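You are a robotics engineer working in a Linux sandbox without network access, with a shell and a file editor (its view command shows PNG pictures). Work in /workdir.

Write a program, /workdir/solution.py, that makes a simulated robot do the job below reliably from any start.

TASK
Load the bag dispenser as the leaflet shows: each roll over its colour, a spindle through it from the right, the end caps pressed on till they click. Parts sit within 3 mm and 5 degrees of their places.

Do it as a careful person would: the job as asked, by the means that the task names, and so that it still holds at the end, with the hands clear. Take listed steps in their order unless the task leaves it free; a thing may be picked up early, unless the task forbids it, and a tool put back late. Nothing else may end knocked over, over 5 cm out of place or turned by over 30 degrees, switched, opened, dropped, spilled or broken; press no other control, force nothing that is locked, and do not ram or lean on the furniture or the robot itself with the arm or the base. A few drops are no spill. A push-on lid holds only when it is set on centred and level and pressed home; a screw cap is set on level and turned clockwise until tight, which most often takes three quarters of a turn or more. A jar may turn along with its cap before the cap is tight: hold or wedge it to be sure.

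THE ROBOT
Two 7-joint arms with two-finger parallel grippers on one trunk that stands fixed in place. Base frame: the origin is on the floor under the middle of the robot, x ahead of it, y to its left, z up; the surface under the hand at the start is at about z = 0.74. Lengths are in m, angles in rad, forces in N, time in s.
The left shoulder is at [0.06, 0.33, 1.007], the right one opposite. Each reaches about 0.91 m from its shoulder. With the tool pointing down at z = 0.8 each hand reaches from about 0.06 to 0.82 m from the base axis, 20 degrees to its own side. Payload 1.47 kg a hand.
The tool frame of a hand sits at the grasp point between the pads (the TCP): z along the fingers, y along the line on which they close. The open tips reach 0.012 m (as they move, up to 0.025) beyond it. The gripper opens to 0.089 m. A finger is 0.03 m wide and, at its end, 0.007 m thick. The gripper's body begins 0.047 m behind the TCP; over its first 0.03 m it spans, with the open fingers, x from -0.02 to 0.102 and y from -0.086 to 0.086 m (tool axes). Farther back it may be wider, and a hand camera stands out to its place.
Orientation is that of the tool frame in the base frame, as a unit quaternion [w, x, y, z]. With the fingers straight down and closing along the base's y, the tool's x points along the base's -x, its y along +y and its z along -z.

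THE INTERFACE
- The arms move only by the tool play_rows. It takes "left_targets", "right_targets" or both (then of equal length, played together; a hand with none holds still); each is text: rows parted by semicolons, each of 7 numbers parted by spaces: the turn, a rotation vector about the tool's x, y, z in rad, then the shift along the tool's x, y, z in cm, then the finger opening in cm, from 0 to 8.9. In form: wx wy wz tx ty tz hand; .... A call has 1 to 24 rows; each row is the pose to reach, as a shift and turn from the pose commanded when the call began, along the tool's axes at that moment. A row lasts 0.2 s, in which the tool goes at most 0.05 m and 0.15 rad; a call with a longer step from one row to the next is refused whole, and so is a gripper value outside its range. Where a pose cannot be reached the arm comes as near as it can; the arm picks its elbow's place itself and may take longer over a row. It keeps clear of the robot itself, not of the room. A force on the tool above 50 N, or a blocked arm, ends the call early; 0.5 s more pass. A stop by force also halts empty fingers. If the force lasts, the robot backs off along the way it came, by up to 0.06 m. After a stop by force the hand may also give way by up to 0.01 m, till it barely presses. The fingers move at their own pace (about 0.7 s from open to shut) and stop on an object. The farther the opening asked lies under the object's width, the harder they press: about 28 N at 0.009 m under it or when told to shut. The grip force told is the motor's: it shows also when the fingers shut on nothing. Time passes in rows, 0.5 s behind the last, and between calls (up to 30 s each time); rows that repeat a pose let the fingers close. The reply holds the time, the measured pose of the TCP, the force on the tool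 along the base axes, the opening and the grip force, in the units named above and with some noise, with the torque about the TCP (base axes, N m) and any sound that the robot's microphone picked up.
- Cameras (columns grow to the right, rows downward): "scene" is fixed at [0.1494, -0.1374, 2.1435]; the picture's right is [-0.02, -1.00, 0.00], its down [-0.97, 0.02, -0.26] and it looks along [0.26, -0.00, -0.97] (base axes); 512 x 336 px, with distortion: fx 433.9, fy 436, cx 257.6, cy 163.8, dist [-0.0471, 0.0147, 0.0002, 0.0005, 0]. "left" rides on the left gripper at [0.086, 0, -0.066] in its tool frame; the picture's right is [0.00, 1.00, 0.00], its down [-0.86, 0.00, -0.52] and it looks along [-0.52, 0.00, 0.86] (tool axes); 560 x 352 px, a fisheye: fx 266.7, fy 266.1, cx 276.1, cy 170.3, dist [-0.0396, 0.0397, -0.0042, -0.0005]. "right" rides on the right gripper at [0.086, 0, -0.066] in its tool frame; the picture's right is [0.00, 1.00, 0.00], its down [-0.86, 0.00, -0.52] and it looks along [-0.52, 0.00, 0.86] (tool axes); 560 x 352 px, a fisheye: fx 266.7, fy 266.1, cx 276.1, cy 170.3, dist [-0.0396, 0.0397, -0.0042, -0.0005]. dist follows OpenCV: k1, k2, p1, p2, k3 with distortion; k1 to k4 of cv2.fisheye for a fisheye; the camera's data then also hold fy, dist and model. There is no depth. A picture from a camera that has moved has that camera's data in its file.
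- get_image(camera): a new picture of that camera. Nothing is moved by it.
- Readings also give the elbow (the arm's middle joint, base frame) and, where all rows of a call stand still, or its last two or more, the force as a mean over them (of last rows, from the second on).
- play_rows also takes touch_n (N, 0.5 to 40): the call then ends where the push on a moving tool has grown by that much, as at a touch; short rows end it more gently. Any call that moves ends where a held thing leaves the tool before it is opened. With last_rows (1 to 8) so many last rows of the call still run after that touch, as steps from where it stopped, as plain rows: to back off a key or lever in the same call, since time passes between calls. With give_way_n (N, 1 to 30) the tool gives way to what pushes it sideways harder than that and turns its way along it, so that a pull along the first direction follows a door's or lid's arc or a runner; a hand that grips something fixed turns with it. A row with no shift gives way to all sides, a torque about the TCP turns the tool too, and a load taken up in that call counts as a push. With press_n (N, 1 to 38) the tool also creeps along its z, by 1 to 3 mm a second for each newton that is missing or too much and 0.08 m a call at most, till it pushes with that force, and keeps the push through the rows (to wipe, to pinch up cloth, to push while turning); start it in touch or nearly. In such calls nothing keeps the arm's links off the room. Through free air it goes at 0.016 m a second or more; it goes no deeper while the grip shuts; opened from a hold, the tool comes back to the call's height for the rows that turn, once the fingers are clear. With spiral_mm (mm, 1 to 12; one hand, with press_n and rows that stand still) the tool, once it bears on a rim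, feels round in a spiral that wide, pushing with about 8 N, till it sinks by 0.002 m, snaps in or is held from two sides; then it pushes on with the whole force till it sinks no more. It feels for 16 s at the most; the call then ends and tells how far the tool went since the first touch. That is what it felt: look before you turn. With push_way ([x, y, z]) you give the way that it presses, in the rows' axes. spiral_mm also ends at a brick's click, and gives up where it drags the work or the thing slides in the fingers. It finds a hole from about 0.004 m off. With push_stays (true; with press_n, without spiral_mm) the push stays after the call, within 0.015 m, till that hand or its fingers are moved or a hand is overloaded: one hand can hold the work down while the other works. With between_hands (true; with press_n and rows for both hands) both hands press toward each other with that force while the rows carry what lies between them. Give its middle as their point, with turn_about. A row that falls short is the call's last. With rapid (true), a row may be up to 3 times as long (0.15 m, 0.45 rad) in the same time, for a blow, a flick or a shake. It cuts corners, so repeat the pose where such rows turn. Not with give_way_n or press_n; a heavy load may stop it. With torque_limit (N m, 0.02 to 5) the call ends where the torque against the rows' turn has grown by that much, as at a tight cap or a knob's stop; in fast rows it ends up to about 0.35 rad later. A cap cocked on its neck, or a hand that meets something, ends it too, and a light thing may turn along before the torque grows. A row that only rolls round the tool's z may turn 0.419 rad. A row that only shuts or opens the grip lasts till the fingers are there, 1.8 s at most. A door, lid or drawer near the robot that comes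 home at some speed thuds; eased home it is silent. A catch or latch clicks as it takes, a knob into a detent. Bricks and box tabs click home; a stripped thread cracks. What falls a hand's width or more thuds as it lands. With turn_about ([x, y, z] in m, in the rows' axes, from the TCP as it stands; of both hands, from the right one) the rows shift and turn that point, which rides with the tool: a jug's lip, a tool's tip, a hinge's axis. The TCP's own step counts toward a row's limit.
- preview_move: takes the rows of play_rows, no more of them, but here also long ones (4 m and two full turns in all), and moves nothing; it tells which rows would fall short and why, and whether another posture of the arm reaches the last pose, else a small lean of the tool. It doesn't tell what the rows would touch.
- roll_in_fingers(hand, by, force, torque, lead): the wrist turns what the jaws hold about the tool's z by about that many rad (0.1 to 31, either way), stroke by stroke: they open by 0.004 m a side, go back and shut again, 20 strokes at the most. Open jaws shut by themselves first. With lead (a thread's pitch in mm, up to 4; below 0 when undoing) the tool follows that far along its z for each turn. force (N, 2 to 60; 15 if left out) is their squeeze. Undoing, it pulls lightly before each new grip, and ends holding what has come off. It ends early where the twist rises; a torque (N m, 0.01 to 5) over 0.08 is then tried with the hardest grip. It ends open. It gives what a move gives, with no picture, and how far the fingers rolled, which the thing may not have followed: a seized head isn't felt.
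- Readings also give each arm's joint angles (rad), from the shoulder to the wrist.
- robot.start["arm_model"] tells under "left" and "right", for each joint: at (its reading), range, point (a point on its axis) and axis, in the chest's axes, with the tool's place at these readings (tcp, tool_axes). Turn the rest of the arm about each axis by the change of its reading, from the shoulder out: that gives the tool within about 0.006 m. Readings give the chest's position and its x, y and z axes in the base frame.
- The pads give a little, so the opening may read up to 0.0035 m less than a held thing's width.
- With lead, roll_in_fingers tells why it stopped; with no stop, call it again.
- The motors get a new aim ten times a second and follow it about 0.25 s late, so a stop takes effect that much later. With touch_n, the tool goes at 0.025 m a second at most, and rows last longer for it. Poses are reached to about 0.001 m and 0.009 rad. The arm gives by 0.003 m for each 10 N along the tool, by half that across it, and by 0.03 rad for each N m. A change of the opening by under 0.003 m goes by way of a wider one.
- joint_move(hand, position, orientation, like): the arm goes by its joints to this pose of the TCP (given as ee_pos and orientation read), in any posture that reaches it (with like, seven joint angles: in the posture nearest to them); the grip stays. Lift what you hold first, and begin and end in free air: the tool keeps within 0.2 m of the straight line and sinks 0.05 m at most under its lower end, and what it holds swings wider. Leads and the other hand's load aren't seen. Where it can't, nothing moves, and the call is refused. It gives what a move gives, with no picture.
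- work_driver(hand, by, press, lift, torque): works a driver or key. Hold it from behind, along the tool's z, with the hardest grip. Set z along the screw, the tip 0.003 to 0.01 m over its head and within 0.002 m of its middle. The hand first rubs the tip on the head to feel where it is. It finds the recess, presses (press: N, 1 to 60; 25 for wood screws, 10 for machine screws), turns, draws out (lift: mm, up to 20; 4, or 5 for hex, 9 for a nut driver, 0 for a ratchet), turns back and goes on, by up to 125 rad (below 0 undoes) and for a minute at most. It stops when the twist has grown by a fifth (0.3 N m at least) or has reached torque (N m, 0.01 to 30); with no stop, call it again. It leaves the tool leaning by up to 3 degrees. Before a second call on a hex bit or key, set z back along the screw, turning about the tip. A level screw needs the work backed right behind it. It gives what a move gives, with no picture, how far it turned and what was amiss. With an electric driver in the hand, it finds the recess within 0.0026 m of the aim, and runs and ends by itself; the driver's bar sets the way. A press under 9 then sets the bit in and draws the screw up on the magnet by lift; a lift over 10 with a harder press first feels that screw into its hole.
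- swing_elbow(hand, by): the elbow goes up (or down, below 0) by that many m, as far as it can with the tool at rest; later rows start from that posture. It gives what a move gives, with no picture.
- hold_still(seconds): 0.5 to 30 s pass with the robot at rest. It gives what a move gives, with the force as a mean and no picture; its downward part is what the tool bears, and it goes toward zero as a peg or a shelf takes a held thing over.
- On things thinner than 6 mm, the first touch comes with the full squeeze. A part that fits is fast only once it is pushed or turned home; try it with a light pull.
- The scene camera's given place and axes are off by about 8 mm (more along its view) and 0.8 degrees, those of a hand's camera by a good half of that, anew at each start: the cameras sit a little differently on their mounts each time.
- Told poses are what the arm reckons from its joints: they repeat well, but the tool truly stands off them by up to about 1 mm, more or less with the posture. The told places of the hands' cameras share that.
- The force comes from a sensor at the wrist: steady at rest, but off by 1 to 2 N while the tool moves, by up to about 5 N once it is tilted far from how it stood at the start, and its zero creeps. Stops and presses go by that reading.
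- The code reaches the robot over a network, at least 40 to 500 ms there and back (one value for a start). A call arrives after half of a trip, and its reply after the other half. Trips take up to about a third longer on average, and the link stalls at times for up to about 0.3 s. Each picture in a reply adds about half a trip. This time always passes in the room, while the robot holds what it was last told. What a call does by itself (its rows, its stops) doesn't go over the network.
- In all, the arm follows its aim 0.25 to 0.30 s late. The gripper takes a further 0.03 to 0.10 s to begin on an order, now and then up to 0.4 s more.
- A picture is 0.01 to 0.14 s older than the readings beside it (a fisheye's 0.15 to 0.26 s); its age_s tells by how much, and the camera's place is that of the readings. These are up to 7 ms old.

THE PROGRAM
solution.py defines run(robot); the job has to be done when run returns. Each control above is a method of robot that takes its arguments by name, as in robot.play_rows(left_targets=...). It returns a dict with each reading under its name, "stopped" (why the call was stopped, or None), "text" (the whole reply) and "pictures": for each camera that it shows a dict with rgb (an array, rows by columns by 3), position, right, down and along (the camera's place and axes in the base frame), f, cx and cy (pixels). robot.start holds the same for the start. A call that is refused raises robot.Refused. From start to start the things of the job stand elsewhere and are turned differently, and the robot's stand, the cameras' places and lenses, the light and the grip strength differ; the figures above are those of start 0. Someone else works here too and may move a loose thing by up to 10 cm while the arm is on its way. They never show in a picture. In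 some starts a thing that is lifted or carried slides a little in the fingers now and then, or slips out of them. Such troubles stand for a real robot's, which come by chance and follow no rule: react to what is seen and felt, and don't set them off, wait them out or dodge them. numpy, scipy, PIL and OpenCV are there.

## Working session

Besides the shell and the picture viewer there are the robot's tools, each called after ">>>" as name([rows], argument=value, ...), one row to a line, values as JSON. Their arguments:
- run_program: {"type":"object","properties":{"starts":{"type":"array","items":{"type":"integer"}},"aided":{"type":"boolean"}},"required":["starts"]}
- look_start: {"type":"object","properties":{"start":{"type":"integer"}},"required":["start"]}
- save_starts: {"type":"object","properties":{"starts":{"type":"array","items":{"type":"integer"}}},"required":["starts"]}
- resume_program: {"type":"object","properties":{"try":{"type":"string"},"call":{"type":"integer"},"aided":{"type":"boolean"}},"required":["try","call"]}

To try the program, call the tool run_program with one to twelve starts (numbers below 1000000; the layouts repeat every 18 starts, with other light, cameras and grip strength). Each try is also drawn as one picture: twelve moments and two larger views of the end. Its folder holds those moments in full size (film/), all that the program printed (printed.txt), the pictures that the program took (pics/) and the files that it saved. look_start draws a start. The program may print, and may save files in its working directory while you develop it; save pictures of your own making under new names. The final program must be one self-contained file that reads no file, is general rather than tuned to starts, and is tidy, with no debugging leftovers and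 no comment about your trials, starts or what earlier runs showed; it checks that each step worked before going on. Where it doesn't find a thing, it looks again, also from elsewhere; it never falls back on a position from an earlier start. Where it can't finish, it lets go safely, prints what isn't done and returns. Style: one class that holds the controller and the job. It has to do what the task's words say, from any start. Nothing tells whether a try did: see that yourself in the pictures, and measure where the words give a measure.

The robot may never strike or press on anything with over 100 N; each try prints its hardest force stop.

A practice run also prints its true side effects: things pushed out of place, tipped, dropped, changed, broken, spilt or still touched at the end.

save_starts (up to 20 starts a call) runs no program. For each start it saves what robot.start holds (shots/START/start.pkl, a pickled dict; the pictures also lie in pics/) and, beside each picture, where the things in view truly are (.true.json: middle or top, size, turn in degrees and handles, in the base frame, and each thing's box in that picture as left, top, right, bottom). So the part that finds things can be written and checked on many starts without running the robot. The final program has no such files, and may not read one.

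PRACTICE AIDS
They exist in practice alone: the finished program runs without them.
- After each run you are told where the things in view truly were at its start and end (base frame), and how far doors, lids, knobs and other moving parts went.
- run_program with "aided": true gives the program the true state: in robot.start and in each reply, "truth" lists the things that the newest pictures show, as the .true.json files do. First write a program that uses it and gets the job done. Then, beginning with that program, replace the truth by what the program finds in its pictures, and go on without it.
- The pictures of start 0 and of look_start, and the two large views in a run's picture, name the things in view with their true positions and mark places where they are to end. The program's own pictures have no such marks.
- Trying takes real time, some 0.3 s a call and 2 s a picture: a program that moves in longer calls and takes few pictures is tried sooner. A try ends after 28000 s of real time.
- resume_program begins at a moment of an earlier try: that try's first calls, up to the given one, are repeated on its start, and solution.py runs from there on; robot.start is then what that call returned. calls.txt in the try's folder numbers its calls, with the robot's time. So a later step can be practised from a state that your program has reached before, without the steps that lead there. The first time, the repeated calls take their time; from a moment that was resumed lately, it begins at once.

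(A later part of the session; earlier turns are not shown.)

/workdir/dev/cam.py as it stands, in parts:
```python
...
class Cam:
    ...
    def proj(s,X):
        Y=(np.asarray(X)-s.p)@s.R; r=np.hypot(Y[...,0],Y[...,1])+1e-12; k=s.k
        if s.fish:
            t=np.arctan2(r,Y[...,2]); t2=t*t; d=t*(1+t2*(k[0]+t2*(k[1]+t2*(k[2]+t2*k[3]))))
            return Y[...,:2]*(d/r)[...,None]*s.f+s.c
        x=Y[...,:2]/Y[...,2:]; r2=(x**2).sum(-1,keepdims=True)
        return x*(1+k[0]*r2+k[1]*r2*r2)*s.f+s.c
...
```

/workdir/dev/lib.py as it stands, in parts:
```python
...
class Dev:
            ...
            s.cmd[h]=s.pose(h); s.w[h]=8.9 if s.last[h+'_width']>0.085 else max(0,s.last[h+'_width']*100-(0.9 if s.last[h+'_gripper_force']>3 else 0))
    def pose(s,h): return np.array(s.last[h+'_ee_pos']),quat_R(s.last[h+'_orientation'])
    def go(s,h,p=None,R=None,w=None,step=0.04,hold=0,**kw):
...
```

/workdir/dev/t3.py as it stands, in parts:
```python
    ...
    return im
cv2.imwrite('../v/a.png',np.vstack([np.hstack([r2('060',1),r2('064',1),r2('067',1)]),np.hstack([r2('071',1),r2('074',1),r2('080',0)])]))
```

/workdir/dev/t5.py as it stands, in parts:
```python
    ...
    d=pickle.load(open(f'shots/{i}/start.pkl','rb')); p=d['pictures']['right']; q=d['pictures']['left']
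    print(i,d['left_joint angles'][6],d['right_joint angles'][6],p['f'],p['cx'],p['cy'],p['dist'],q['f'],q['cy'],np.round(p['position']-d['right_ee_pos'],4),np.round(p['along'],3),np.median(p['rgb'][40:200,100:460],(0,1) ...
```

View /workdir/v/a.png

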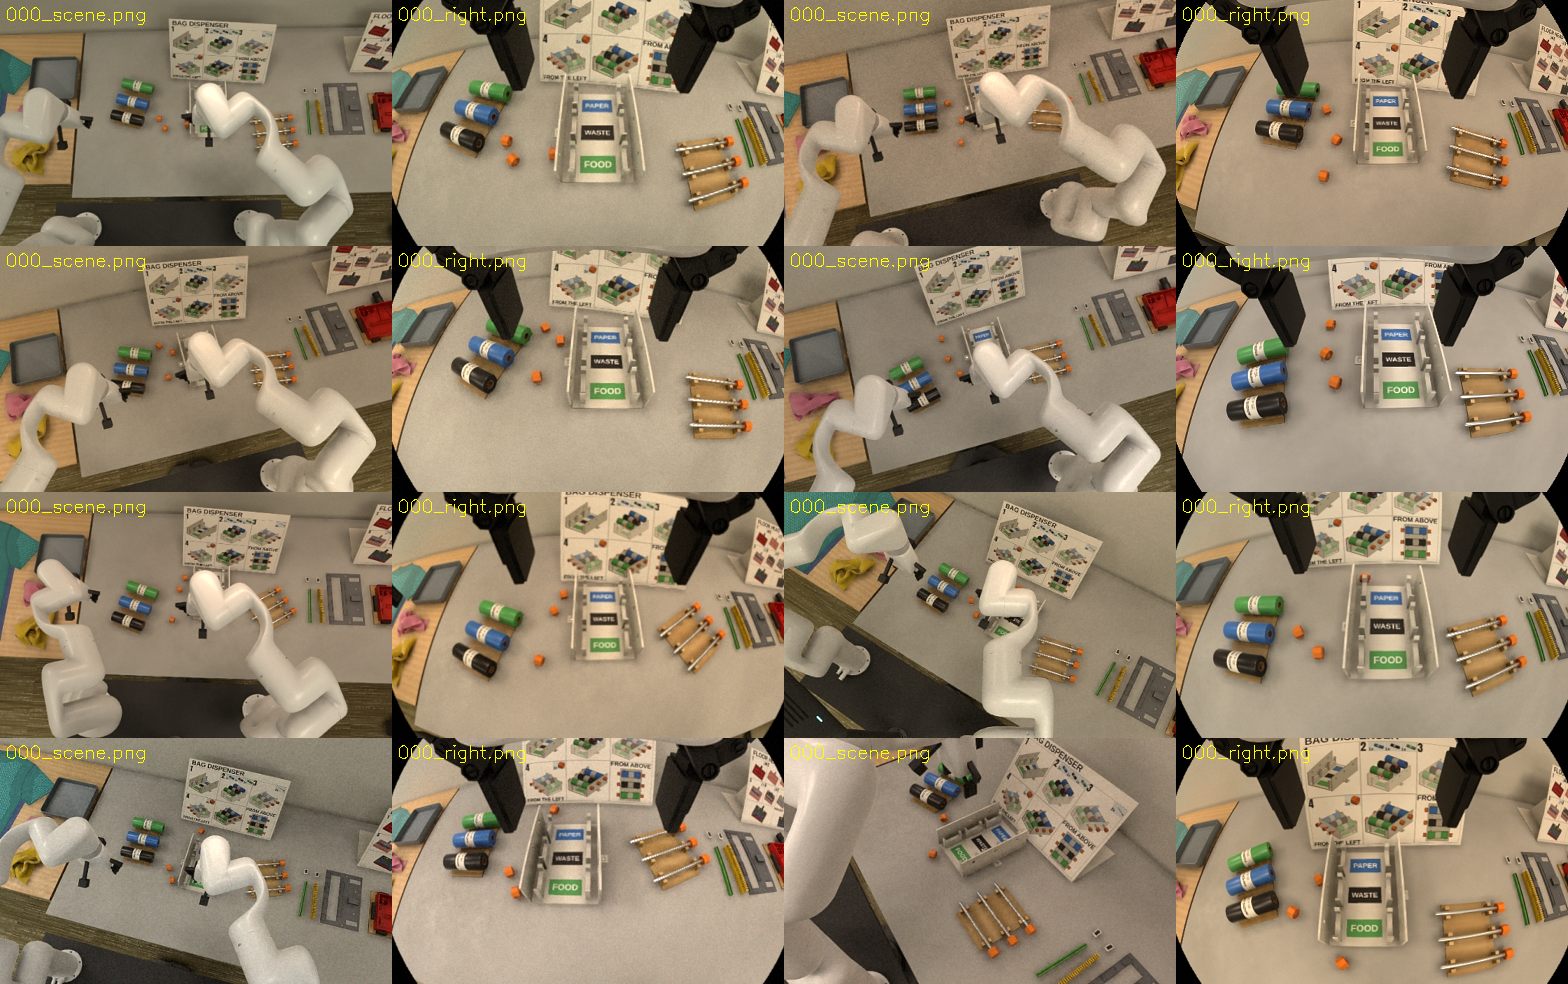

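```bash
cd /workdir/dev; python - <<'E'
from cam import *
import json
np.set_printoptions(precision=2,suppress=True,linewidth=200)
S={}
for i in range(18):
    d=pickle.load(open(f'../shots/{i}/start.pkl','rb'))
    for h in ('left','right'):
        c=Cam(d['pictures'][h]); im=cv2.GaussianBlur(c.rgb.astype(np.float32),(0,0),0.8)
        px=im[::4,::4].reshape(-1,3); px=px[px[:,1]>0.5*np.percentile(px[:,1],75)]
        ch=np.median(px/px[:,1:2],0); lum=np.median(px[:,1]); white=ch*lum
        t=c.proj(np.array([[0.36,y,0.74] for y in np.linspace(-.1,.3,20)])).astype(int); t=t[(t[:,0]>0)&(t[:,0]<559)&(t[:,1]>0)&(t[:,1]<351)]
        tb=np.median(im[t[:,1],t[:,0]],0)
        if i<18: print(i,h,ch,lum,tb/white)
        for t in json.load(open(f'../shots/{i}/pics/000_{h}.true.json'))['things']:
            if 'centre' not in t: continue
            p=np.array(t['centre']); a=np.radians(t['yaw']+90); ax=np.array([np.cos(a),np.sin(a),0])
            pts={'end cap':[p]}.get(t['name'],[p+ax*.05,p-ax*.05] if 'bag roll' in t['name'] else [])
            for q in pts:
                u,v=c.proj(q).round().astype(int)
                if 0<u<559 and 0<v<200: S.setdefault(t['name'],[]).append(im[v,u]/white)
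for k,v in S.items():
    v=np.array(v); print(k,len(v)); print(np.percentile(np.c_[v,v[:,1]/v[:,0],v[:,2]/v[:,0],v[:,2]/v[:,1]],[2,10,50,90,98],axis=0))
E
cd ..; python - <<'E'
import pickle,cv2,numpy as np
ims=[]
for run,idx in (('003',(16,17)),('004',(18,19,33,11,12)),('005',(37,38,17,16)),('006',(19,))):
    L=pickle.load(open(f'runs/{run}_start0/log.pkl','rb'))
    for i in idx:
        im=L[i]['pic']['rgb'][::-1,::-1].astype(float); m=((im[...,0]>1.8*im[...,1])&(im[...,0]>50)).astype(np.uint8)
        n,lab,st,ce=cv2.connectedComponentsWithStats(m)
        for k in np.argsort(-st[:,4])[1:3]:
            if st[k,4]<300: continue
            s=int(max(st[k,2:4])*1.3); p=cv2.getRectSubPix(np.ascontiguousarray(L[i]['pic']['rgb'][::-1,::-1,::-1]),(s,s),tuple(ce[k]))
            p=cv2.resize(p,(256,256),interpolation=cv2.INTER_CUBIC); cv2.putText(p,f'{run}:{i}',(3,15),0,.5,(255,255,0)); ims.append(cv2.convertScaleAbs(p,alpha=1.3))
while len(ims)%6: ims.append(ims[0]*0)
cv2.imwrite('v/a.png',np.vstack([np.hstack(ims[i:i+6]) for i in range(0,len(ims),6)]))
E
```

```text
0 left [1.09 1.   0.85] 129.30167 [1.02 1.03 1.04]Traceback (most recent call last):
  File "<stdin>", line 16, in <module>
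KeyError: 'yaw'
```

View /workdir/v/a.png

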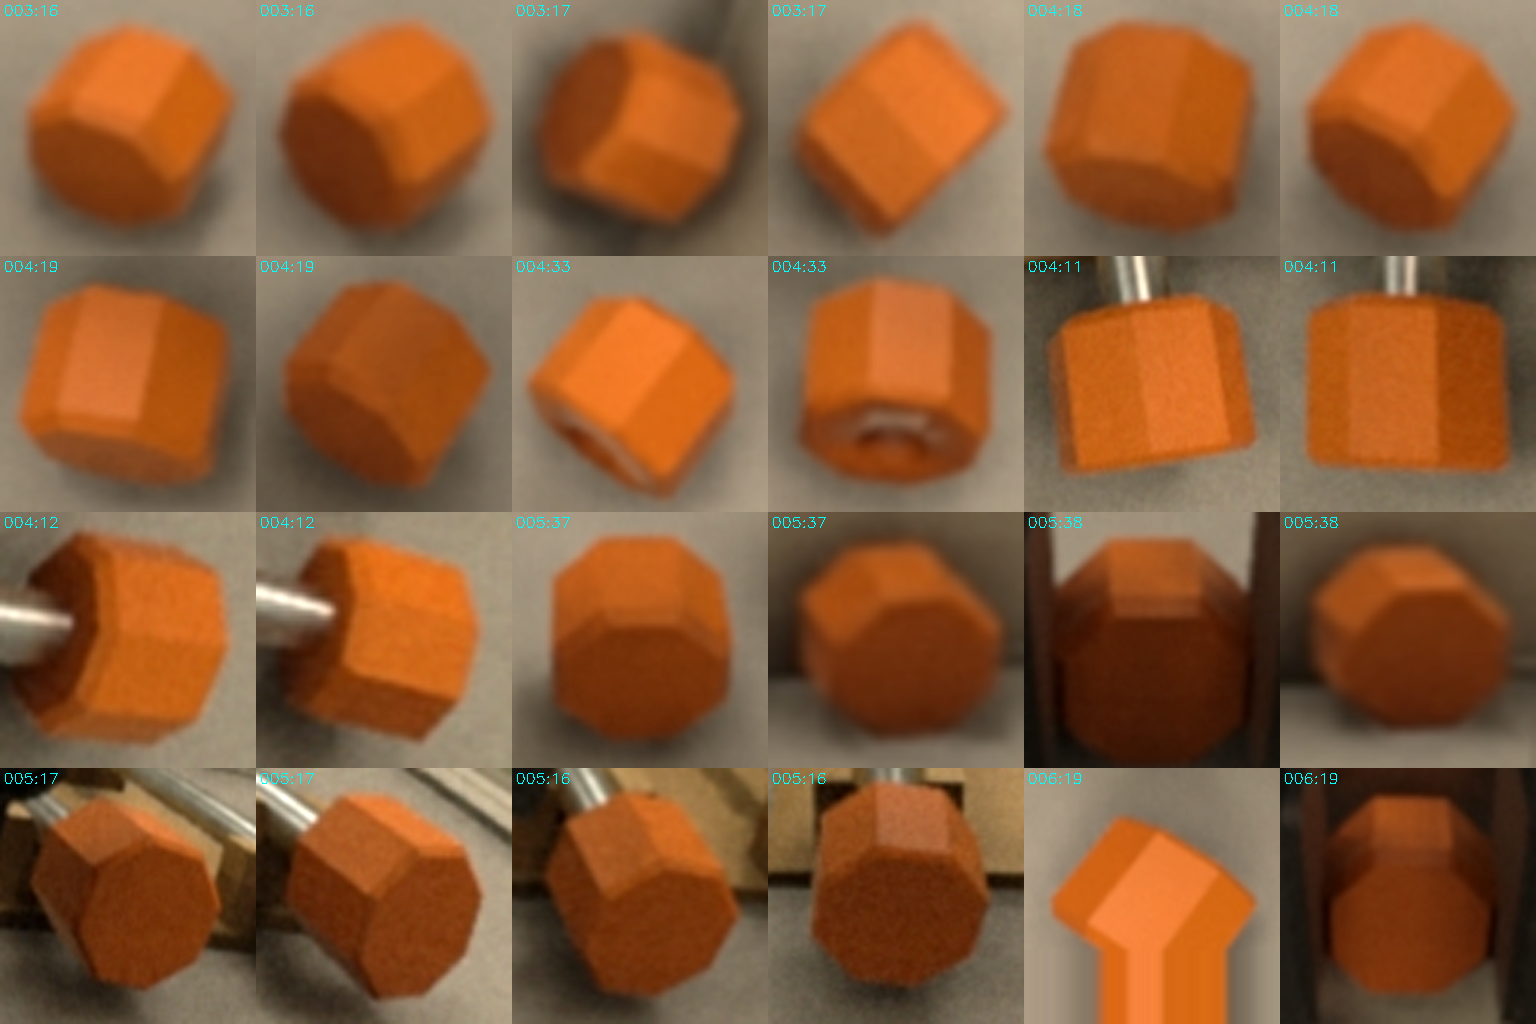

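```bash
cd /workdir/dev; python - <<'E'
from cam import *
import json
np.set_printoptions(precision=2,suppress=True,linewidth=200)
S={}
for i in range(18):
    d=pickle.load(open(f'../shots/{i}/start.pkl','rb'))
    for h in ('left','right'):
        c=Cam(d['pictures'][h]); im=cv2.GaussianBlur(c.rgb.astype(np.float32),(0,0),0.8)
        px=im[::4,::4].reshape(-1,3); px=px[px[:,1]>0.5*np.percentile(px[:,1],75)]
        ch=np.median(px/px[:,1:2],0); lum=np.median(px[:,1]); white=ch*lum
        t=c.proj(np.array([[0.36,y,0.74] for y in np.linspace(-.1,.3,20)])).astype(int); t=t[(t[:,0]>0)&(t[:,0]<559)&(t[:,1]>0)&(t[:,1]<351)]
        tb=np.median(im[t[:,1],t[:,0]],0)
        print(i,h,ch,int(lum),tb/white,end=' | ' if h=='left' else '\n')
        for t in json.load(open(f'../shots/{i}/pics/000_{h}.true.json'))['things']:
            if 'centre' not in t or 'yaw' not in t: continue
            p=np.array(t['centre']); a=np.radians(t['yaw']+90); ax=np.array([np.cos(a),np.sin(a),0])
            pts={'end cap':[p]}.get(t['name'],[p+ax*.05,p-ax*.05] if 'bag roll' in t['name'] else [])
            for q in pts:
                u,v=c.proj(q).round().astype(int)
                if 0<u<559 and 0<v<200: S.setdefault(t['name'],[]).append(im[v,u]/white)
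for k,v in S.items():
    v=np.array(v); print(k,len(v)); print(np.percentile(np.c_[v,v[:,1]/v[:,0],v[:,2]/v[:,0],v[:,2]/v[:,1]],[2,10,50,90,98],axis=0))
E
```

```text
0 left [1.09 1.   0.85] 129 [1.02 1.03 1.04] | 0 right [1.09 1.   0.83] 114 [1.02 1.03 1.04]
1 left [1.11 1.   0.82] 106 [1.   1.   1.01] | 1 right [1.14 1.   0.84] 109 [1.02 1.03 1.04]
2 left [1.1  1.   0.85] 125 [1.04 1.04 1.05] | 2 right [1.15 1.   0.82] 130 [1.04 1.04 1.05]
3 left [1.08 1.   0.88] 128 [1.08 1.08 1.08] | 3 right [1.1  1.   0.86] 117 [1.07 1.07 1.08]
4 left [1.07 1.   0.86] 146 [1.05 1.06 1.07] | 4 right [1.1  1.   0.84] 134 [1.08 1.09 1.1 ]
5 left [1.07 1.   0.88] 125 [1.08 1.09 1.1 ] | 5 right [1.08 1.   0.89] 122 [1.02 1.03 1.03]
6 left [1.13 1.   0.83] 159 [1.06 1.07 1.08] | 6 right [1.11 1.   0.86] 157 [1.03 1.04 1.05]
7 left [1.08 1.   0.88] 122 [1.07 1.07 1.08] | 7 right [1.1  1.   0.87] 115 [1.09 1.11 1.13]
8 left [1.13 1.   0.84] 132 [1.02 1.03 1.04] | 8 right [1.13 1.   0.82] 97 [1.05 1.06 1.08]
9 left [1.11 1.   0.83] 112 [1.01 1.01 1.02] | 9 right [1.14 1.   0.81] 89 [1.02 1.03 1.04]
10 left [1.07 1.   0.86] 136 [1.02 1.03 1.04] | 10 right [1.09 1.   0.86] 147 [1.09 1.09 1.11]
11 left [1.11 1.   0.83] 136 [1.09 1.09 1.11] | 11 right [1.1  1.   0.85] 120 [1.04 1.05 1.06]
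12 left [1.12 1.   0.85] 98 [1.05 1.05 1.07] | 12 right [1.13 1.   0.85] 112 [1.07 1.07 1.08]
13 left [1.12 1.   0.83] 142 [1.06 1.06 1.07] | 13 right [1.08 1.   0.85] 122 [1.02 1.02 1.04]
14 left [1.09 1.   0.85] 133 [1.03 1.03 1.04] | 14 right [1.11 1.   0.84] 121 [1.1  1.1  1.11]
15 left [1.03 1.   0.92] 103 [1.03 1.04 1.04] | 15 right [1.1  1.   0.88] 118 [1.06 1.07 1.08]
16 left [1.16 1.   0.81] 112 [1.04 1.04 1.05] | 16 right [1.15 1.   0.82] 110 [1.02 1.03 1.04]
17 left [1.09 1.   0.87] 139 [1.04 1.04 1.05] | 17 right [1.14 1.   0.81] 109 [1.12 1.13 1.15]
black bag roll 63
[[0.23 0.21 0.2  0.91 0.84 0.92]
 [0.27 0.26 0.25 0.95 0.91 0.93]
 [0.38 0.39 0.38 0.99 0.97 0.99]
 [0.55 0.55 0.56 1.02 1.04 1.03]
 [0.63 0.63 0.66 1.05 1.07 1.05]]
blue bag roll 48
[[0.33 0.55 0.93 1.29 1.87 1.45]
 [0.38 0.63 1.05 1.38 2.11 1.53]
 [0.46 0.72 1.17 1.54 2.51 1.63]
 [0.61 0.83 1.31 1.69 2.84 1.69]
 [0.74 0.96 1.41 1.75 2.98 1.72]]
end cap 76
[[0.75 0.38 0.08 0.48 0.11 0.23]
 [0.84 0.43 0.13 0.51 0.14 0.26]
 [1.21 0.68 0.25 0.55 0.21 0.38]
 [1.35 0.76 0.35 0.57 0.27 0.47]
 [1.39 0.78 0.37 0.59 0.31 0.53]]
green bag roll 24
[[0.45 0.85 0.49 1.55 1.06 0.56]
 [0.49 0.89 0.53 1.56 1.07 0.58]
 [0.58 1.   0.64 1.73 1.09 0.63]
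 [0.66 1.06 0.72 1.85 1.11 0.7 ]
 [0.71 1.11 0.78 1.91 1.12 0.71]]
```

```bash
mkdir -p /workdir/parts; cd /workdir/parts; cat > 1_geometry.py <<'E'
"""Loads the bag dispenser: each roll over its colour, a spindle through it from the right, a cap on from the left.

Lengths are in mm, angles in degrees unless said otherwise, and poses are 4 x 4 matrices in the base frame.
The dispenser's frame stands on the table under its middle, with x towards the back and y to the left.
A part's frame has x along its axis, towards a spindle's tip or a cap's bore, and a spindle's origin is in its knob.
"""
import functools
import itertools
from types import SimpleNamespace

import cv2
import numpy as np
from numpy.linalg import inv, norm
from scipy import ndimage
from scipy.spatial.transform import Rotation

TABLE_Z = 740
SLOTS = (-78, 0, 78)
LABEL_Z, AXIS_Z, HOLE_Z, WALL_TOP = 5.2, 57, 58.5, 80
WALL_INSIDE, WALL_OUTSIDE, HOLE_RADIUS = 74.5, 78.5, 5.5
KNOB_Y = 89
BAND = 18
SPINDLE_TIP, SHAFT_RADIUS = 179, 4
CAMERA_IN_TOOL = np.array([86., 0, -66])
UP = np.array([0., 0, 1])

# profile: (place along the axis, half the width); lean, shifts and depths: the grasps, the best first.
KINDS = {
    'roll': SimpleNamespace(profile=((-70, 23), (-69, 23.5), (69, 23.5), (70, 23)), sides=32, width=47, opening=64,
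                            hand='left', lean=0, shifts=(0, -15, 15, -30, 30), depths=(16, 11, 6)),
    'spindle': SimpleNamespace(profile=((-10, 12), (-9, 13), (9, 13), (10, 12)), sides=8, width=26, opening=42,
                               hand='right', lean=20, shifts=(10, 8, 4, 0), depths=(8, 5, 3)),
    'cap': SimpleNamespace(profile=((-10, 11), (-8, 13), (9.4, 13), (10, 12.4)), sides=8, width=26, opening=40,
                           hand='left', lean=10, shifts=(10, 7, 13, 0, -7, -12), depths=(7, 4, 2)),
}
ROLL_COLOURS = ('green', 'black', 'blue')
# Weights of red, green and blue under which a thing's outline is a step down, whatever lies behind it.
CONTRAST = {'orange': (1, -1.25, 0), 'green': (-0.6, 1, -0.6), 'blue': (-1.3, 0, 1), 'black': (0, -0.6, 0),
            'label': (-0.6, 0, 0)}


# ---------------------------------------------------------------- poses and solids

def shift(x=0, y=0, z=0):
    pose = np.eye(4)
    pose[:3, 3] = x, y, z
    return pose


def twist(step):
    """The pose for a shift and a rotation vector (rad)."""
    pose = shift(*step[:3])
    pose[:3, :3] = cv2.Rodrigues(np.array(step[3:6], float))[0]
    return pose


def turn(axis, angle):
    return twist(np.r_[0, 0, 0, np.eye(3)['xyz'.index(axis)] * np.radians(angle)])


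def rotation_vector(pose):
    return Rotation.from_matrix(pose[:3, :3]).as_rotvec()


def apply(pose, points):
    return np.asarray(points, float) @ pose[:3, :3].T + pose[:3, 3]


def unit(vectors):
    return vectors / (norm(vectors, axis=-1, keepdims=True) + 1e-12)


def frame(origin, axis, up=UP):
    """The pose with x along the axis and z as near to up as can be."""
    pose = shift(*origin)
    side = unit(np.cross(up, axis))
    pose[:3, :3] = np.column_stack([unit(axis), side, np.cross(unit(axis), side)])
    return pose


def tool_turn(heading, lean):
    """Fingers down, the camera looking towards the heading, and the fingers swung that way by the lean."""
    return turn('z', heading) @ turn('y', 180 - lean)


def difference(a, b):
    """How far apart two poses are: the distance and the angle."""
    return norm(a[:3, 3] - b[:3, 3]), np.degrees(norm(rotation_vector(inv(a) @ b)))


def glide(start, goal, spin=0, step=40):
    """Poses along a straight line. The tool turns by spin about the vertical, and the rest by the shortest way."""
    rest = rotation_vector(inv(start) @ turn('z', -spin) @ goal)
    way = goal[:3, 3] - start[:3, 3]
    count = int(max(norm(way) / step, (abs(np.radians(spin)) + norm(rest)) / 0.14)) + 1
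    poses = []
    for share in np.arange(1, count + 1) / count:
        poses.append(turn('z', spin * share) @ start @ twist(np.r_[0, 0, 0, rest * share]))
        poses[-1][:3, 3] = start[:3, 3] + way * share
    return poses


def box(pose, x, y, z, rounded=False):
    """A solid between these bounds in the pose's frame; a rounded one is a cylinder along x."""
    bounds = np.sort([x, y, z]).astype(float)
    middle = pose @ shift(*bounds.mean(1))
    return SimpleNamespace(pose=middle, inverse=inv(middle), half=np.ptp(bounds, axis=1) / 2, rounded=rounded)


def clearance(points, solids):
    """The least distance from the points to the solids, below zero inside one."""
    least = 100.0
    middle = points.mean(0)
    extent = norm(points - middle, axis=1).max()
    for solid in solids:
        if norm(np.maximum(abs(apply(solid.inverse, middle)) - solid.half, 0)) - extent > least:
            continue
        local = apply(solid.inverse, points)
        beyond = abs(local) - solid.half
        if solid.rounded:
            beyond = np.c_[beyond[:, 0], np.hypot(local[:, 1], local[:, 2]) - solid.half[1]]
        least = min(least, (norm(np.maximum(beyond, 0), axis=1) + np.minimum(beyond.max(1), 0)).min())
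    return least


def hidden(eye, points, solids):
    """Which of the points lie behind one of the solids, seen from the eye."""
    blocked = np.zeros(len(points), bool)
    for solid in solids:
        start = apply(solid.inverse, eye)
        way = apply(solid.inverse, points) - start + 1e-9
        first, second = (-solid.half - start) / way, (solid.half - start) / way
        enter, leave = np.minimum(first, second).max(1), np.maximum(first, second).min(1)
        blocked |= (enter < leave) & (enter > 0) & (enter < 0.99)
    return blocked


def skin(solid, spacing):
    """Points on a solid's surface."""
    steps = [np.linspace(-1, 1, int(2 * half / spacing) + 2) for half in solid.half]
    grid = np.stack(np.meshgrid(*steps), -1).reshape(-1, 3)
    grid = grid[abs(grid).max(1) == 1]
    if solid.rounded:
        grid[:, 1:] = unit(grid[:, 1:]) * abs(grid[:, 1:]).max(1, keepdims=True)
    return apply(solid.pose, grid * solid.half)


def fingertip(width):
    """How far the fingers reach beyond the TCP at this opening."""
    return np.sqrt(50 ** 2 - (width / 2 - 11) ** 2) - 25


def finger_solids(tool, width):
    tip, inside = fingertip(width), width / 2
    knuckle = np.array([0, inside + 8, tip - 42])
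    elbow = np.array([0, np.interp(width, (0, 24, 55, 89), (48, 60, 72, 84)),
                      np.interp(width, (0, 24, 55, 89), (-42, -47, -57, -72))])
    solids = []
    for side in (tool, tool @ turn('z', 180)):
        solids += [box(side, (-15.5, 15.5), (inside, inside + 7), (tip - 42, tip)),
                   box(side, (-12, 12), (inside + 7, inside + 13.5), (tip - 50, tip - 11)),
                   box(side @ frame(knuckle, elbow - knuckle), (0, norm(elbow - knuckle) + 5), (-9, 9), (-18, 8))]
    return solids


@functools.lru_cache(None)
def hand_points(width):
    """Points on the fingers, the gripper's body, its camera and the wrist, in the tool's frame."""
    tool = np.eye(4)
    body = [box(tool, (-24, 24), (-55, 55), (-85, -48)), box(tool, (-39, 39), (-55, 55), (-170, -85)),
            box(tool, (-58, -33), (-18, 18), (-125, -84)), box(tool, (75, 112), (-14, 14), (-104, -69)),
            box(turn('y', 90), (170, 290), (-50, 50), (-50, 50), rounded=True)]
    return np.vstack([skin(solid, 8) for solid in finger_solids(tool, width)] + [skin(solid, 18) for solid in body])


def dispenser_solids(dispenser):
    solids = [box(dispenser, (-118, 118), (-WALL_INSIDE, WALL_INSIDE), (0, 4.5))]
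    for side in (dispenser, dispenser @ turn('z', 180)):
        solids += [box(side, (-118, 118), (WALL_INSIDE, WALL_OUTSIDE), (0, WALL_TOP)),
                   box(side, (-10, 10), (WALL_OUTSIDE, 99), (0, 4)),
                   box(side, (-109, 109), (47, 57), (0, 33.5))]
        solids += [box(side, posts, (47, 57), (0, 58))
                   for posts in ((-109, -102.5), (-53.5, -24.5), (24.5, 53.5), (102.5, 109))]
    return solids


def make_part(kind, colour, pose):
    return SimpleNamespace(kind=kind, colour=colour, pose=pose, quality=0, misfit=np.inf)


def part_solids(part, margin=0):
    end, radius = np.max(KINDS[part.kind].profile, 0) + margin
    radius /= np.cos(np.pi / KINDS[part.kind].sides)
    solids = [box(part.pose, (-end, end), (-radius, radius), (-radius, radius), rounded=True)]
    if part.kind == 'spindle':
        shaft = (-SHAFT_RADIUS - margin, SHAFT_RADIUS + margin)
        solids.append(box(part.pose, (end, SPINDLE_TIP), shaft, shaft, rounded=True))
    return solids


def seat_pose(dispenser, kind, slot):
    """Where a part belongs."""
    y, yaw = {'roll': (0, -90), 'spindle': (-KNOB_Y, 90), 'cap': (KNOB_Y, -90)}[kind]
    return dispenser @ shift(slot, y, AXIS_Z) @ turn('z', yaw)


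E
cat > 2_vision.py <<'E'
# ---------------------------------------------------------------- pictures

def make_view(picture, mount, tool, width):
    """A picture in which the table reads as 1, with the camera's pose corrected by its measured mount."""
    rgb = cv2.GaussianBlur(picture['rgb'].astype(np.float32), (0, 0), 0.7) + 1
    sample = rgb[::4, ::4].reshape(-1, 3)
    sample = sample[sample[:, 1] > 0.5 * np.percentile(sample[:, 1], 75)]
    white = np.median(sample / sample[:, 1:2], 0) * np.median(sample[:, 1])
    told = shift(*np.array(picture['position']) * 1000)
    told[:3, :3] = Rotation.from_matrix(np.column_stack([picture[k] for k in ('right', 'down', 'along')])).as_matrix()
    return SimpleNamespace(rgb=rgb / white, pose=told @ mount, fingers=finger_solids(tool, width + 1), layers={},
                           focal=np.array([picture['f'], picture['fy']]), dist=np.array(picture['dist']),
                           centre=np.array([picture['cx'], picture['cy']]))


def lens(view, local):
    """Pixels of points given in the fisheye's own frame."""
    radius = np.hypot(local[..., 0], local[..., 1]) + 1e-9
    angle = np.minimum(np.arctan2(radius, local[..., 2]), 1.5)
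    bent = angle * np.polyval([*view.dist[::-1], 1], angle ** 2)
    return local[..., :2] * (bent / radius)[..., None] * view.focal + view.centre


def project(view, points):
    return lens(view, apply(inv(view.pose), points))


def rays(view, pixels):
    flat = cv2.fisheye.undistortPoints(((pixels - view.centre) / view.focal)[None], np.eye(3), view.dist)[0]
    return unit(np.c_[flat, np.ones(len(flat))]) @ view.pose[:3, :3].T


def sample(image, pixels):
    """The image's values at these pixels, 0 outside it."""
    return ndimage.map_coordinates(image, [pixels[..., 1], pixels[..., 0]], order=1)


def in_picture(view, pixels):
    """Inside the lens's circle and clear of the gripper's body at the lower edge."""
    rows, columns = view.rgb.shape[:2]
    inside = np.all((pixels > 3) & (pixels < (columns - 4, rows - 14)), -1)
    return inside & (norm((pixels - view.centre) / view.focal, axis=-1) < 1.02)


def visible(view, points, solids):
    return in_picture(view, project(view, points)) & ~hidden(view.pose[:3, 3], points, view.fingers + solids)


def colour_mask(view, colour):
    if colour not in view.layers:
        red, green, blue = cv2.split(cv2.GaussianBlur(view.rgb, (0, 0), 0.8))
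        view.layers[colour] = {
            'orange': (green < 0.7 * red) & (green > 0.28 * red) & (blue < 0.46 * red) & (red > 0.16),
            'green': (green > 1.3 * red) & (green > 1.15 * blue) & (green > 0.2),
            'blue': (blue > 1.5 * red) & (blue > 1.25 * green) & (blue > 0.25),
            'black': (view.rgb.max(2) < 0.56) & (abs(red - blue) < 0.1) & (abs(red - green) < 0.08),
            'label': red < 0.72}[colour].astype(np.float32)
    return view.layers[colour]


def template(kind, x, y):
    """Where a thing's colour shows from above, and where it doesn't."""
    if kind == 'dispenser':
        inside = (abs((x + 39) % 78 - 39) < 20) & (abs(x) < 100) & (abs(y) < 38)
        return inside, (abs(x) < 114) & (abs(y) < 46) & ~inside
    if kind == 'roll':
        inside = (abs(x) > BAND + 3) & (abs(x) < 68) & (abs(y) < 21)
        return inside, (abs(x) < 88) & (abs(y) < 40) & ((abs(x) < BAND - 4) | (abs(x) > 76) | (abs(y) > 28))
    return np.hypot(x, y) < 11, abs(np.hypot(x, y) - 23) < 4


def likely_poses(views, kind, colour, centre, radius, heights, least):
    """Lays the views on level planes around the centre; gives the poses where the thing's template fits, best first."""
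    cell, extent, yaws = {'dispenser': (3, 126, range(-45, 46, 3)), 'roll': (4, 100, range(0, 180, 10))}.get(
        kind, (2, 28, [0]))
    steps = np.arange(-extent, extent + 1, cell)
    patch = np.stack(np.meshgrid(steps, steps, [0], indexing='ij'), -1)[:, :, 0]
    kernels = []
    for yaw in yaws:
        inside, outside = template(kind, *np.moveaxis(apply(turn('z', -yaw), patch)[..., :2], -1, 0))
        kernels.append(inside / inside.sum() - outside / outside.sum())
    steps = np.arange(-radius - extent, radius + extent + 1, cell)
    grid = np.stack(np.meshgrid(steps + centre[0], steps + centre[1], [TABLE_Z], indexing='ij'), -1)[:, :, 0]
    best, found = np.full(grid.shape[:2], -1.0), np.zeros((*grid.shape[:2], 2))
    for height in heights:
        pixels = [project(view, grid + UP * height) for view in views]
        plan = np.mean([sample(colour_mask(v, colour), p) * in_picture(v, p) for v, p in zip(views, pixels)], 0)
        for yaw, kernel in zip(yaws, kernels):
            score = cv2.filter2D(plan, -1, kernel, borderType=cv2.BORDER_CONSTANT)
            found[score > best] = height, yaw
            best = np.maximum(best, score)
    best[norm(grid[..., :2] - centre[:2], axis=-1) > radius] = -1
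    poses = []
    while best.max() > least and len(poses) < 10:
        peak = np.unravel_index(best.argmax(), best.shape)
        poses.append(shift(*grid[peak] + UP * found[peak][0]) @ turn('z', found[peak][1]))
        best[norm(grid - grid[peak], axis=-1) < min(0.75 * extent, 50)] = -1
    return poses


def ring(x, radius, count):
    angles = (np.arange(count) + 0.5) * 2 * np.pi / count
    return np.c_[np.full(count, x), radius * np.cos(angles), radius * np.sin(angles)]


def edges_of(thing, eye):
    """Points on the edges of a thing's colour, the edges' directions, and the way out of the colour."""
    if thing.kind == 'dispenser':
        rim = [((side * 20, along * 38, 0), (0, 1, 0), (side, 0, 0))
               for side in (-1, 1) for along in np.linspace(-0.85, 0.85, 10)]
        rim += [((along * 20, side * 38, 0), (1, 0, 0), (0, side, 0))
                for side in (-1, 1) for along in np.linspace(-0.75, 0.75, 6)]
        points, directions, outward = np.tile(np.swapaxes(rim, 0, 1), (1, len(SLOTS), 1))
        return points + np.repeat([(slot, 0, LABEL_Z) for slot in SLOTS], len(rim), 0), directions, outward
    kind = KINDS[thing.kind]
    corners = np.vstack([ring(x, half / np.cos(np.pi / kind.sides), kind.sides) for x, half in kind.profile])
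    sight = (corners - eye) @ frame(eye, -eye, (0.31, 0.52, 0.79))[:3, :3]
    flat = sight[:, 1:] / sight[:, :1]
    hull = cv2.convexHull(flat.astype(np.float32), returnPoints=False)[:, 0]
    hull = np.r_[hull, hull[0]]
    run = np.r_[0, np.cumsum(norm(np.diff(flat[hull], axis=0), axis=1))]
    where = np.interp((np.arange(80) + 0.5) / 80 * run[-1], run, np.arange(len(hull)))
    directions = np.diff(corners[hull], axis=0)[where.astype(int)]
    points = corners[hull][where.astype(int)] + directions * (where % 1)[:, None]
    if thing.kind != 'roll':
        return points, unit(directions), unit(points)
    band = np.vstack([ring(x, kind.width / 2, 40) for x in (-BAND, BAND)])
    band = band[(unit(eye - band) * unit(band * (0, 1, 1))).sum(1) > 0.35]
    coloured = abs(points[:, 0]) > BAND + 3
    return (np.vstack([points[coloured], band]), unit(np.vstack([directions[coloured], np.cross(band, (1, 0, 0))])),
            unit(np.vstack([points[coloured], band * (-1, 0, 0)])))


def measure_edges(thing, view, solids, reach):
    """How many pixels off each visible edge point the picture has its edge (nan if it has none), and how
    that changes with the poses of the thing and of the camera."""
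    relative = inv(view.pose) @ thing.pose
    points, directions, outward = edges_of(thing, inv(relative)[:3, 3])
    seen = visible(view, apply(thing.pose, points), solids)
    points, local = points[seen], apply(relative, points[seen])
    pixels = lens(view, local)
    slopes = np.stack([lens(view, local + step) - pixels for step in np.eye(3) * 0.01], -1) / 0.01
    along = unit(np.einsum('nij,nj->ni', slopes, directions[seen] @ relative[:3, :3].T))
    across = along[:, ::-1] * (1, -1)
    across *= np.sign(np.einsum('ni,nij,nj->n', across, slopes, outward[seen] @ relative[:3, :3].T))[:, None]
    scale = view.focal[0] / norm(relative[:3, 3])
    reach = max(2.5, reach * scale)
    offsets = np.arange(-reach - 2, reach + 2, 0.25)
    lines = pixels[:, None] + across[:, None] * offsets[:, None]
    if ('contrast', thing.colour) not in view.layers:
        view.layers['contrast', thing.colour] = view.rgb @ CONTRAST[thing.colour]
    profiles = np.mean([sample(view.layers['contrast', thing.colour], lines + along[:, None] * k)
                        for k in (-1, 0, 1)], 0)
    drop = -4 * ndimage.gaussian_filter1d(profiles, 3, axis=1, order=1, mode='nearest')
    peaks = (drop == ndimage.maximum_filter1d(drop, 7, axis=1)) & (drop > 0.025) & (abs(offsets) < reach)
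    strength = peaks * in_picture(view, lines) * drop * (1 - 0.5 * (offsets / reach) ** 2)
    gaps = np.where(strength.max(1) > 0, offsets[strength.argmax(1)], np.nan)
    pull = np.einsum('ni,nij->nj', across, slopes)
    own = pull @ relative[:3, :3]
    change = np.c_[own, np.cross(points, own), -pull, -np.cross(local, pull), np.ones(len(pull))]
    return SimpleNamespace(gaps=gaps, change=change, soft=np.full(len(gaps), max(0.6, reach / 5)), share=seen.mean(),
                           close=abs(gaps) < 1 + 0.4 * scale)


def fit_edges(thing, views, solids, spread, reaches, mount_spread=np.zeros(6)):
    """Moves the thing (and the camera on its mount) till its edges lie on those in the views.

    The spreads say how far off the shifts and turns may be, the reaches how far to look for edges in each round.
    Sets the thing's quality, the share of its edges that the views confirm, and returns the mount's correction.
    """
    to_rad = np.r_[1, 1, 1, np.radians((1, 1, 1))]
    spread = np.r_[spread * to_rad, mount_spread * to_rad, 0.5]
    total, correction = np.zeros(13), np.eye(4)
    for reach in reaches:
        edges = [measure_edges(thing, view, solids, reach) for view in views]
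        gaps, change, soft = (np.concatenate([getattr(e, k) for e in edges]) for k in ('gaps', 'change', 'soft'))
        found = np.isfinite(gaps)
        gaps, change, soft = gaps[found] - total[12] * spread[12], change[found] * spread, soft[found]
        step = np.zeros(13)
        for softer in (4, 2, 1, 1, 1):
            weights = 1 / (soft ** 2 + ((gaps - change @ step) / softer) ** 2) / 3
            step = np.linalg.solve(change.T * weights @ change + np.eye(13), change.T * weights @ gaps - total)
        total += step
        thing.pose = thing.pose @ twist((step * spread)[:6])
        correction = correction @ twist((step * spread)[6:12])
        for view in views:
            view.pose = view.pose @ twist((step * spread)[6:12])
    enough = max(e.share for e in edges) > 0.3
    thing.quality = np.concatenate([e.close for e in edges]).mean() if enough else 0
    thing.misfit = np.fmin(abs(np.concatenate([e.gaps for e in edges]) - total[12] * spread[12]), 2).mean() if enough else 2
    return correction


def fit_part(part, views, solids, spread, reaches):
    """Fits a part's outline; its quality also counts how much of the inside has its colour."""
    fit_edges(part, views, solids, spread, reaches)
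    places = (-58, -46, -34, 34, 46, 58) if part.kind == 'roll' else (-5, 0, 5)
    points = np.vstack([ring(x, KINDS[part.kind].width / 2, 16) for x in places])
    shown = []
    for view in views:
        eye = apply(inv(part.pose), view.pose[:3, 3])
        facing = apply(part.pose, points[(unit(eye - points) * unit(points * (0, 1, 1))).sum(1) > 0.25])
        shown += list(sample(colour_mask(view, part.colour), project(view, facing[visible(view, facing, solids)])))
    part.quality *= min(1, np.mean(shown) / 0.65) if shown else 1
    return part


def fit_octagon(position, views, solids):
    """The cap or knob near this position, whether it lies or stands."""
    guesses = [turn('z', yaw) for yaw in range(0, 180, 30)] + [turn('z', yaw) @ turn('y', 90) for yaw in (0, 22)]
    fits = [fit_part(make_part('spindle', 'orange', shift(*position) @ guess), views, solids, (8, 8, 8, 10, 8, 15),
                     (7, 5, 3, 2, 1.5, 1, 1)) for guess in guesses]
    return min(fits, key=lambda part: part.misfit)


def find_shaft(knob, views, solids):
    """The direction in which a steel shaft most clearly leaves the knob, and how clearly."""
    stations = np.linspace(20, SPINDLE_TIP - 12, 24)

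    def clearness(directions):
        points = knob.pose[:3, 3] + directions[:, None] * stations[:, None]
        total, count = 0, 0
        for view in views:
            across = unit(np.cross(directions[:, None], points - view.pose[:3, 3]))
            lines = project(view, points[:, :, None] + across[:, :, None] * np.arange(-6, 6.1, 1.5)[:, None])
            seen = visible(view, points.reshape(-1, 3), solids).reshape(points.shape[:2])
            red, blue = (np.log(sample(view.rgb[..., k], lines) + 0.1) for k in (0, 2))
            steps = np.minimum(abs(np.diff(red, axis=2)), 0.25)
            stripe = np.minimum(steps[..., :4].mean(2), steps[..., 4:].mean(2))
            grey = abs(red - blue)[..., 3:6].mean(2) < 0.15
            total, count = total + (stripe * grey * seen).sum(1), count + seen.sum(1)
        return total / np.maximum(count, 10) * (points[:, -1, 2] > TABLE_Z - 2)

    def cone(axis, yaws, pitches):
        return np.array([(1, y, z) for y in np.tan(np.radians(yaws)) for z in np.tan(np.radians(pitches))]
                        ) @ frame((0, 0, 0), axis)[:3, :3].T

    level = unit(knob.pose[:3, 0] * (1, 1, 0))
    directions = unit(np.vstack([cone(way, np.arange(-14, 15), np.arange(-22, 23, 2)) for way in (level, -level)]))
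    best = directions[clearness(directions).argmax()]
    directions = unit(cone(best, np.arange(-1.5, 1.6, 0.25), np.arange(-3, 3.1, 0.5)))
    scores = clearness(directions)
    return directions[scores.argmax()], scores.max()


def bore_side(cap, views, solids):
    """1 if the bore opens along the cap's x, -1 if against it, 0 if no view shows an end well."""
    disc = np.vstack([ring(0, radius, 12) for radius in (1, 2.5, 4, 5.5, 7)])
    votes = 0
    for view, side in itertools.product(views, (1, -1)):
        face = apply(cap.pose, disc + (10 * side, 0, 0))
        sight = view.pose[:3, 3] - face.mean(0)
        squareness = side * unit(sight) @ cap.pose[:3, 0]
        if squareness > 0.5 and norm(sight) < 260 and visible(view, face, solids).all():
            red = sample(view.rgb[..., 0], project(view, face))
            votes += side * squareness * (1 if red.min() < 0.7 * red.max() else -1)
    return np.sign(votes)


def find_leaflet(views, dispenser):
    """Matches the print between two views, and gives a solid behind the plane in which it lies."""
    sift = cv2.SIFT_create(contrastThreshold=0.02)
    greys = [np.clip(view.rgb[..., 1] * 150, 0, 255).astype(np.uint8) for view in views]
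    (keys_a, marks_a), (keys_b, marks_b) = (sift.detectAndCompute(grey, None) for grey in greys)
    pairs = [m for m, other in cv2.BFMatcher().knnMatch(marks_a, marks_b, k=2) if m.distance < 0.8 * other.distance]
    if len(pairs) < 20:
        return None
    a = rays(views[0], np.array([keys_a[m.queryIdx].pt for m in pairs]))
    b = rays(views[1], np.array([keys_b[m.trainIdx].pt for m in pairs]))
    base, normal = views[1].pose[:3, 3] - views[0].pose[:3, 3], np.cross(a, b)
    points = views[0].pose[:3, 3] + a * ((np.cross(base, b) * normal).sum(1) / ((normal ** 2).sum(1) + 1e-12))[:, None]
    x, y, z = apply(inv(dispenser), points).T
    points = points[(abs(unit(normal) @ base) < 3) & (x > 120) & (x < 450) & (abs(y) < 380) & (z > 10) & (z < 400)]
    if len(points) < 20:
        return None
    trios = points[np.random.default_rng(0).integers(len(points), size=(300, 3))]
    normals = unit(np.cross(trios[:, 1] - trios[:, 0], trios[:, 2] - trios[:, 0]))
    near = (abs(normals @ points.T - (normals * trios[:, 0]).sum(1)[:, None]) < 4) & (norm(normals, axis=1) > 0.5)[:, None]
    points = points[near[near.sum(1).argmax()]]
    if len(points) < 15:
        return None
    normal = np.linalg.svd(points - points.mean(0))[2][2]
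    face = frame(points.mean(0), normal * np.sign(normal @ dispenser[:3, 0]))
    _, y, z = apply(inv(face), points).T
    return box(face, (-6, 300), (y.min() - 35, y.max() + 35), (-400, z.max() + 40))


E
cd /workdir; cat parts/1_geometry.py parts/2_vision.py > dev/vis.py; cat > dev/tv.py <<'E'
from vis import *
import pickle,time
np.set_printoptions(precision=2,suppress=True,linewidth=200)
def tool_of(r,h):
    T=shift(*np.array(r[h+'_ee_pos'])*1000); T[:3,:3]=Rotation.from_quat(np.roll(r[h+'_orientation'],-1)).as_matrix(); return T
def load(run): return pickle.load(open(f'../runs/{run}_start0/log.pkl','rb'))
M={'left':np.eye(4),'right':np.eye(4)}
def V(l):
    v=make_view(l['pic'],M[l['hand']],tool_of(l['read'],l['hand']),l['read'][l['hand']+'_width']*1000); v.truth=l['r'].get('truth',[]); return v
def draw(view,things=(),solids=(),sc=2,occ=[]):
    im=cv2.resize(np.clip(view.rgb[...,::-1]*150,0,255).astype(np.uint8),None,fx=sc,fy=sc,interpolation=cv2.INTER_CUBIC)
    def dot(p,c):
        for u in project(view,p): cv2.circle(im,tuple(np.round((u+.5)*sc-.5).astype(int).tolist()),1,c,-1)
    for t in things:
        p=apply(t.pose,edges_of(t,apply(inv(t.pose),view.pose[:3,3]))[0]); s=visible(view,p,list(occ)); dot(p[s],(0,255,255)); dot(p[~s],(255,0,255))
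    for s in solids:
        g=np.linspace(-1,1,40); P=[]
        for k in range(3):
            for a in(-1,1):
                for b in(-1,1): P+=[np.roll([t,a,b],k) for t in g]
        dot(apply(s.pose,np.array(P)*s.half),(255,255,0))
    return im[::-1,::-1]
def sheet(ims,cols,out='../v/a.png'):
    ims=list(ims)
    while len(ims)%cols: ims.append(ims[0]*0)
    cv2.imwrite(out,np.vstack([np.hstack(ims[i:i+cols]) for i in range(0,len(ims),cols)]))
def calib():
    L=load('003')[3:5]+load('004'); D={}
    for h,sel in(('right',[0,1,2,3,4,10,11]),('left',[15,16,17])):
        vs=[V(L[i]) for i in sel]
        d=SimpleNamespace(kind='dispenser',colour='label',pose=shift(558,-180,740))
        M[h]=fit_edges(d,vs,dispenser_solids(d.pose),(10,10,.5,0,0,3),(12,9,6,4,2,1,1,1),(5,5,5,.5,.5,.5))
        D[h]=d.pose
        print(h,d.pose[:3,3],np.degrees(rotation_vector(d.pose)),M[h][:3,3],np.degrees(rotation_vector(M[h])),d.quality,d.misfit)
    return D
E
cd dev; cat > t6.py <<'E'
from tv import *
for i in range(18):
    d=pickle.load(open(f'../shots/{i}/start.pkl','rb'))
    vs=[make_view(d['pictures'][h],np.eye(4),tool_of(d,h),89) for h in('right','left')]
    t=time.time()
    out=[]
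    for v in vs:
        for p in likely_poses([v],'dispenser','label',np.array([550,0]),400,[LABEL_Z],0.45)[:2]:
            D=SimpleNamespace(kind='dispenser',colour='label',pose=shift(z=-LABEL_Z)@p)
            fit_edges(D,[v],[],(10,10,8,0,0,3),(6,4,2,1))
            out.append((D.pose[:3,3].round(),round(D.quality,2)))
        out.append('|')
    print(i,out,round(time.time()-t,2))
D=calib()
E
python t6.py
```

```text
0 [(array([ 557., -183.,  741.]), np.float64(1.0)), (array([640., 232., 744.]), np.float64(0.29)), '|', '|'] 0.44
1 [(array([560., -68., 735.]), np.float64(1.0)), (array([638., -68., 735.]), np.float64(0.73)), '|', (array([559., -78., 737.]), np.float64(0.61)), '|'] 0.4
2 [(array([ 552., -174.,  735.]), np.float64(1.0)), (array([ 631., -174.,  733.]), np.float64(0.67)), '|', '|'] 0.41
3 [(array([ 555., -183.,  741.]), np.float64(1.0)), (array([ 632., -182.,  742.]), np.float64(0.67)), '|', (array([ 563., -179.,  746.]), np.float64(0.68)), '|'] 0.4
4 [(array([ 611., -172.,  732.]), np.float64(1.0)), (array([ 687., -172.,  734.]), np.float64(0.67)), '|', '|'] 0.41
5 [(array([ 607., -172.,  735.]), np.float64(1.0)), (array([ 684., -172.,  735.]), np.float64(0.67)), '|', '|'] 0.42
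6 [(array([ 609., -179.,  738.]), np.float64(1.0)), '|', (array([520.,  59., 745.]), np.float64(0.24)), (array([468., 143., 734.]), np.float64(0.33)), '|'] 0.44
7 [(array([ 562., -125.,  741.]), np.float64(1.0)), (array([ 641., -125.,  741.]), np.float64(0.67)), '|', '|'] 0.44
8 [(array([ 560., -128.,  738.]), np.float64(1.0)), (array([579., 279., 744.]), np.float64(0.46)), '|', '|'] 0.43
9 [(array([ 560., -131.,  738.]), np.float64(1.0)), (array([522., 270., 747.]), np.float64(0.31)), '|', '|'] 0.41
10 [(array([ 618., -128.,  727.]), np.float64(1.0)), (array([ 694., -128.,  730.]), np.float64(0.67)), '|', '|'] 0.39
11 [(array([ 562., -130.,  745.]), np.float64(1.0)), (array([544., 301., 738.]), np.float64(0.25)), '|', '|'] 0.39
12 [(array([ 612., -174.,  735.]), np.float64(1.0)), (array([ 687., -174.,  738.]), np.float64(0.77)), '|', (array([ 612., -173.,  736.]), np.float64(0.74)), '|'] 0.4
13 [(array([ 613., -178.,  737.]), np.float64(1.0)), (array([ 690., -178.,  739.]), np.float64(0.7)), '|', '|'] 0.41
14 [(array([ 548., -125.,  751.]), np.float64(1.0)), (array([ 628., -125.,  748.]), np.float64(0.71)), '|', '|'] 0.41
15 [(array([607., -79., 735.]), np.float64(1.0)), (array([686., -80., 734.]), np.float64(0.67)), '|', (array([602., -82., 738.]), np.float64(0.68)), '|'] 0.45
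16 [(array([ 559., -125.,  737.]), np.float64(1.0)), (array([ 637., -126.,  737.]), np.float64(0.68)), '|', '|'] 0.43
17 [(array([560., -71., 741.]), np.float64(1.0)), (array([482., -72., 740.]), np.float64(0.69)), '|', (array([566., -88., 731.]), np.float64(0.83)), (array([644., -89., 732.]), np.float64(0.88)), '|'] 0.45
right [ 559.79 -175.67  740.85] [0.  0.  0.1] [6.98 1.33 2.22] [-0.08  0.01 -0.53] 0.984251968503937 0.18760975687691986
left [ 558.37 -173.91  740.02] [ 0.    0.   -0.19] [-0.17 -0.83 -5.04] [ 0.25 -0.16  0.16] 1.0 0.20741807246408547
```

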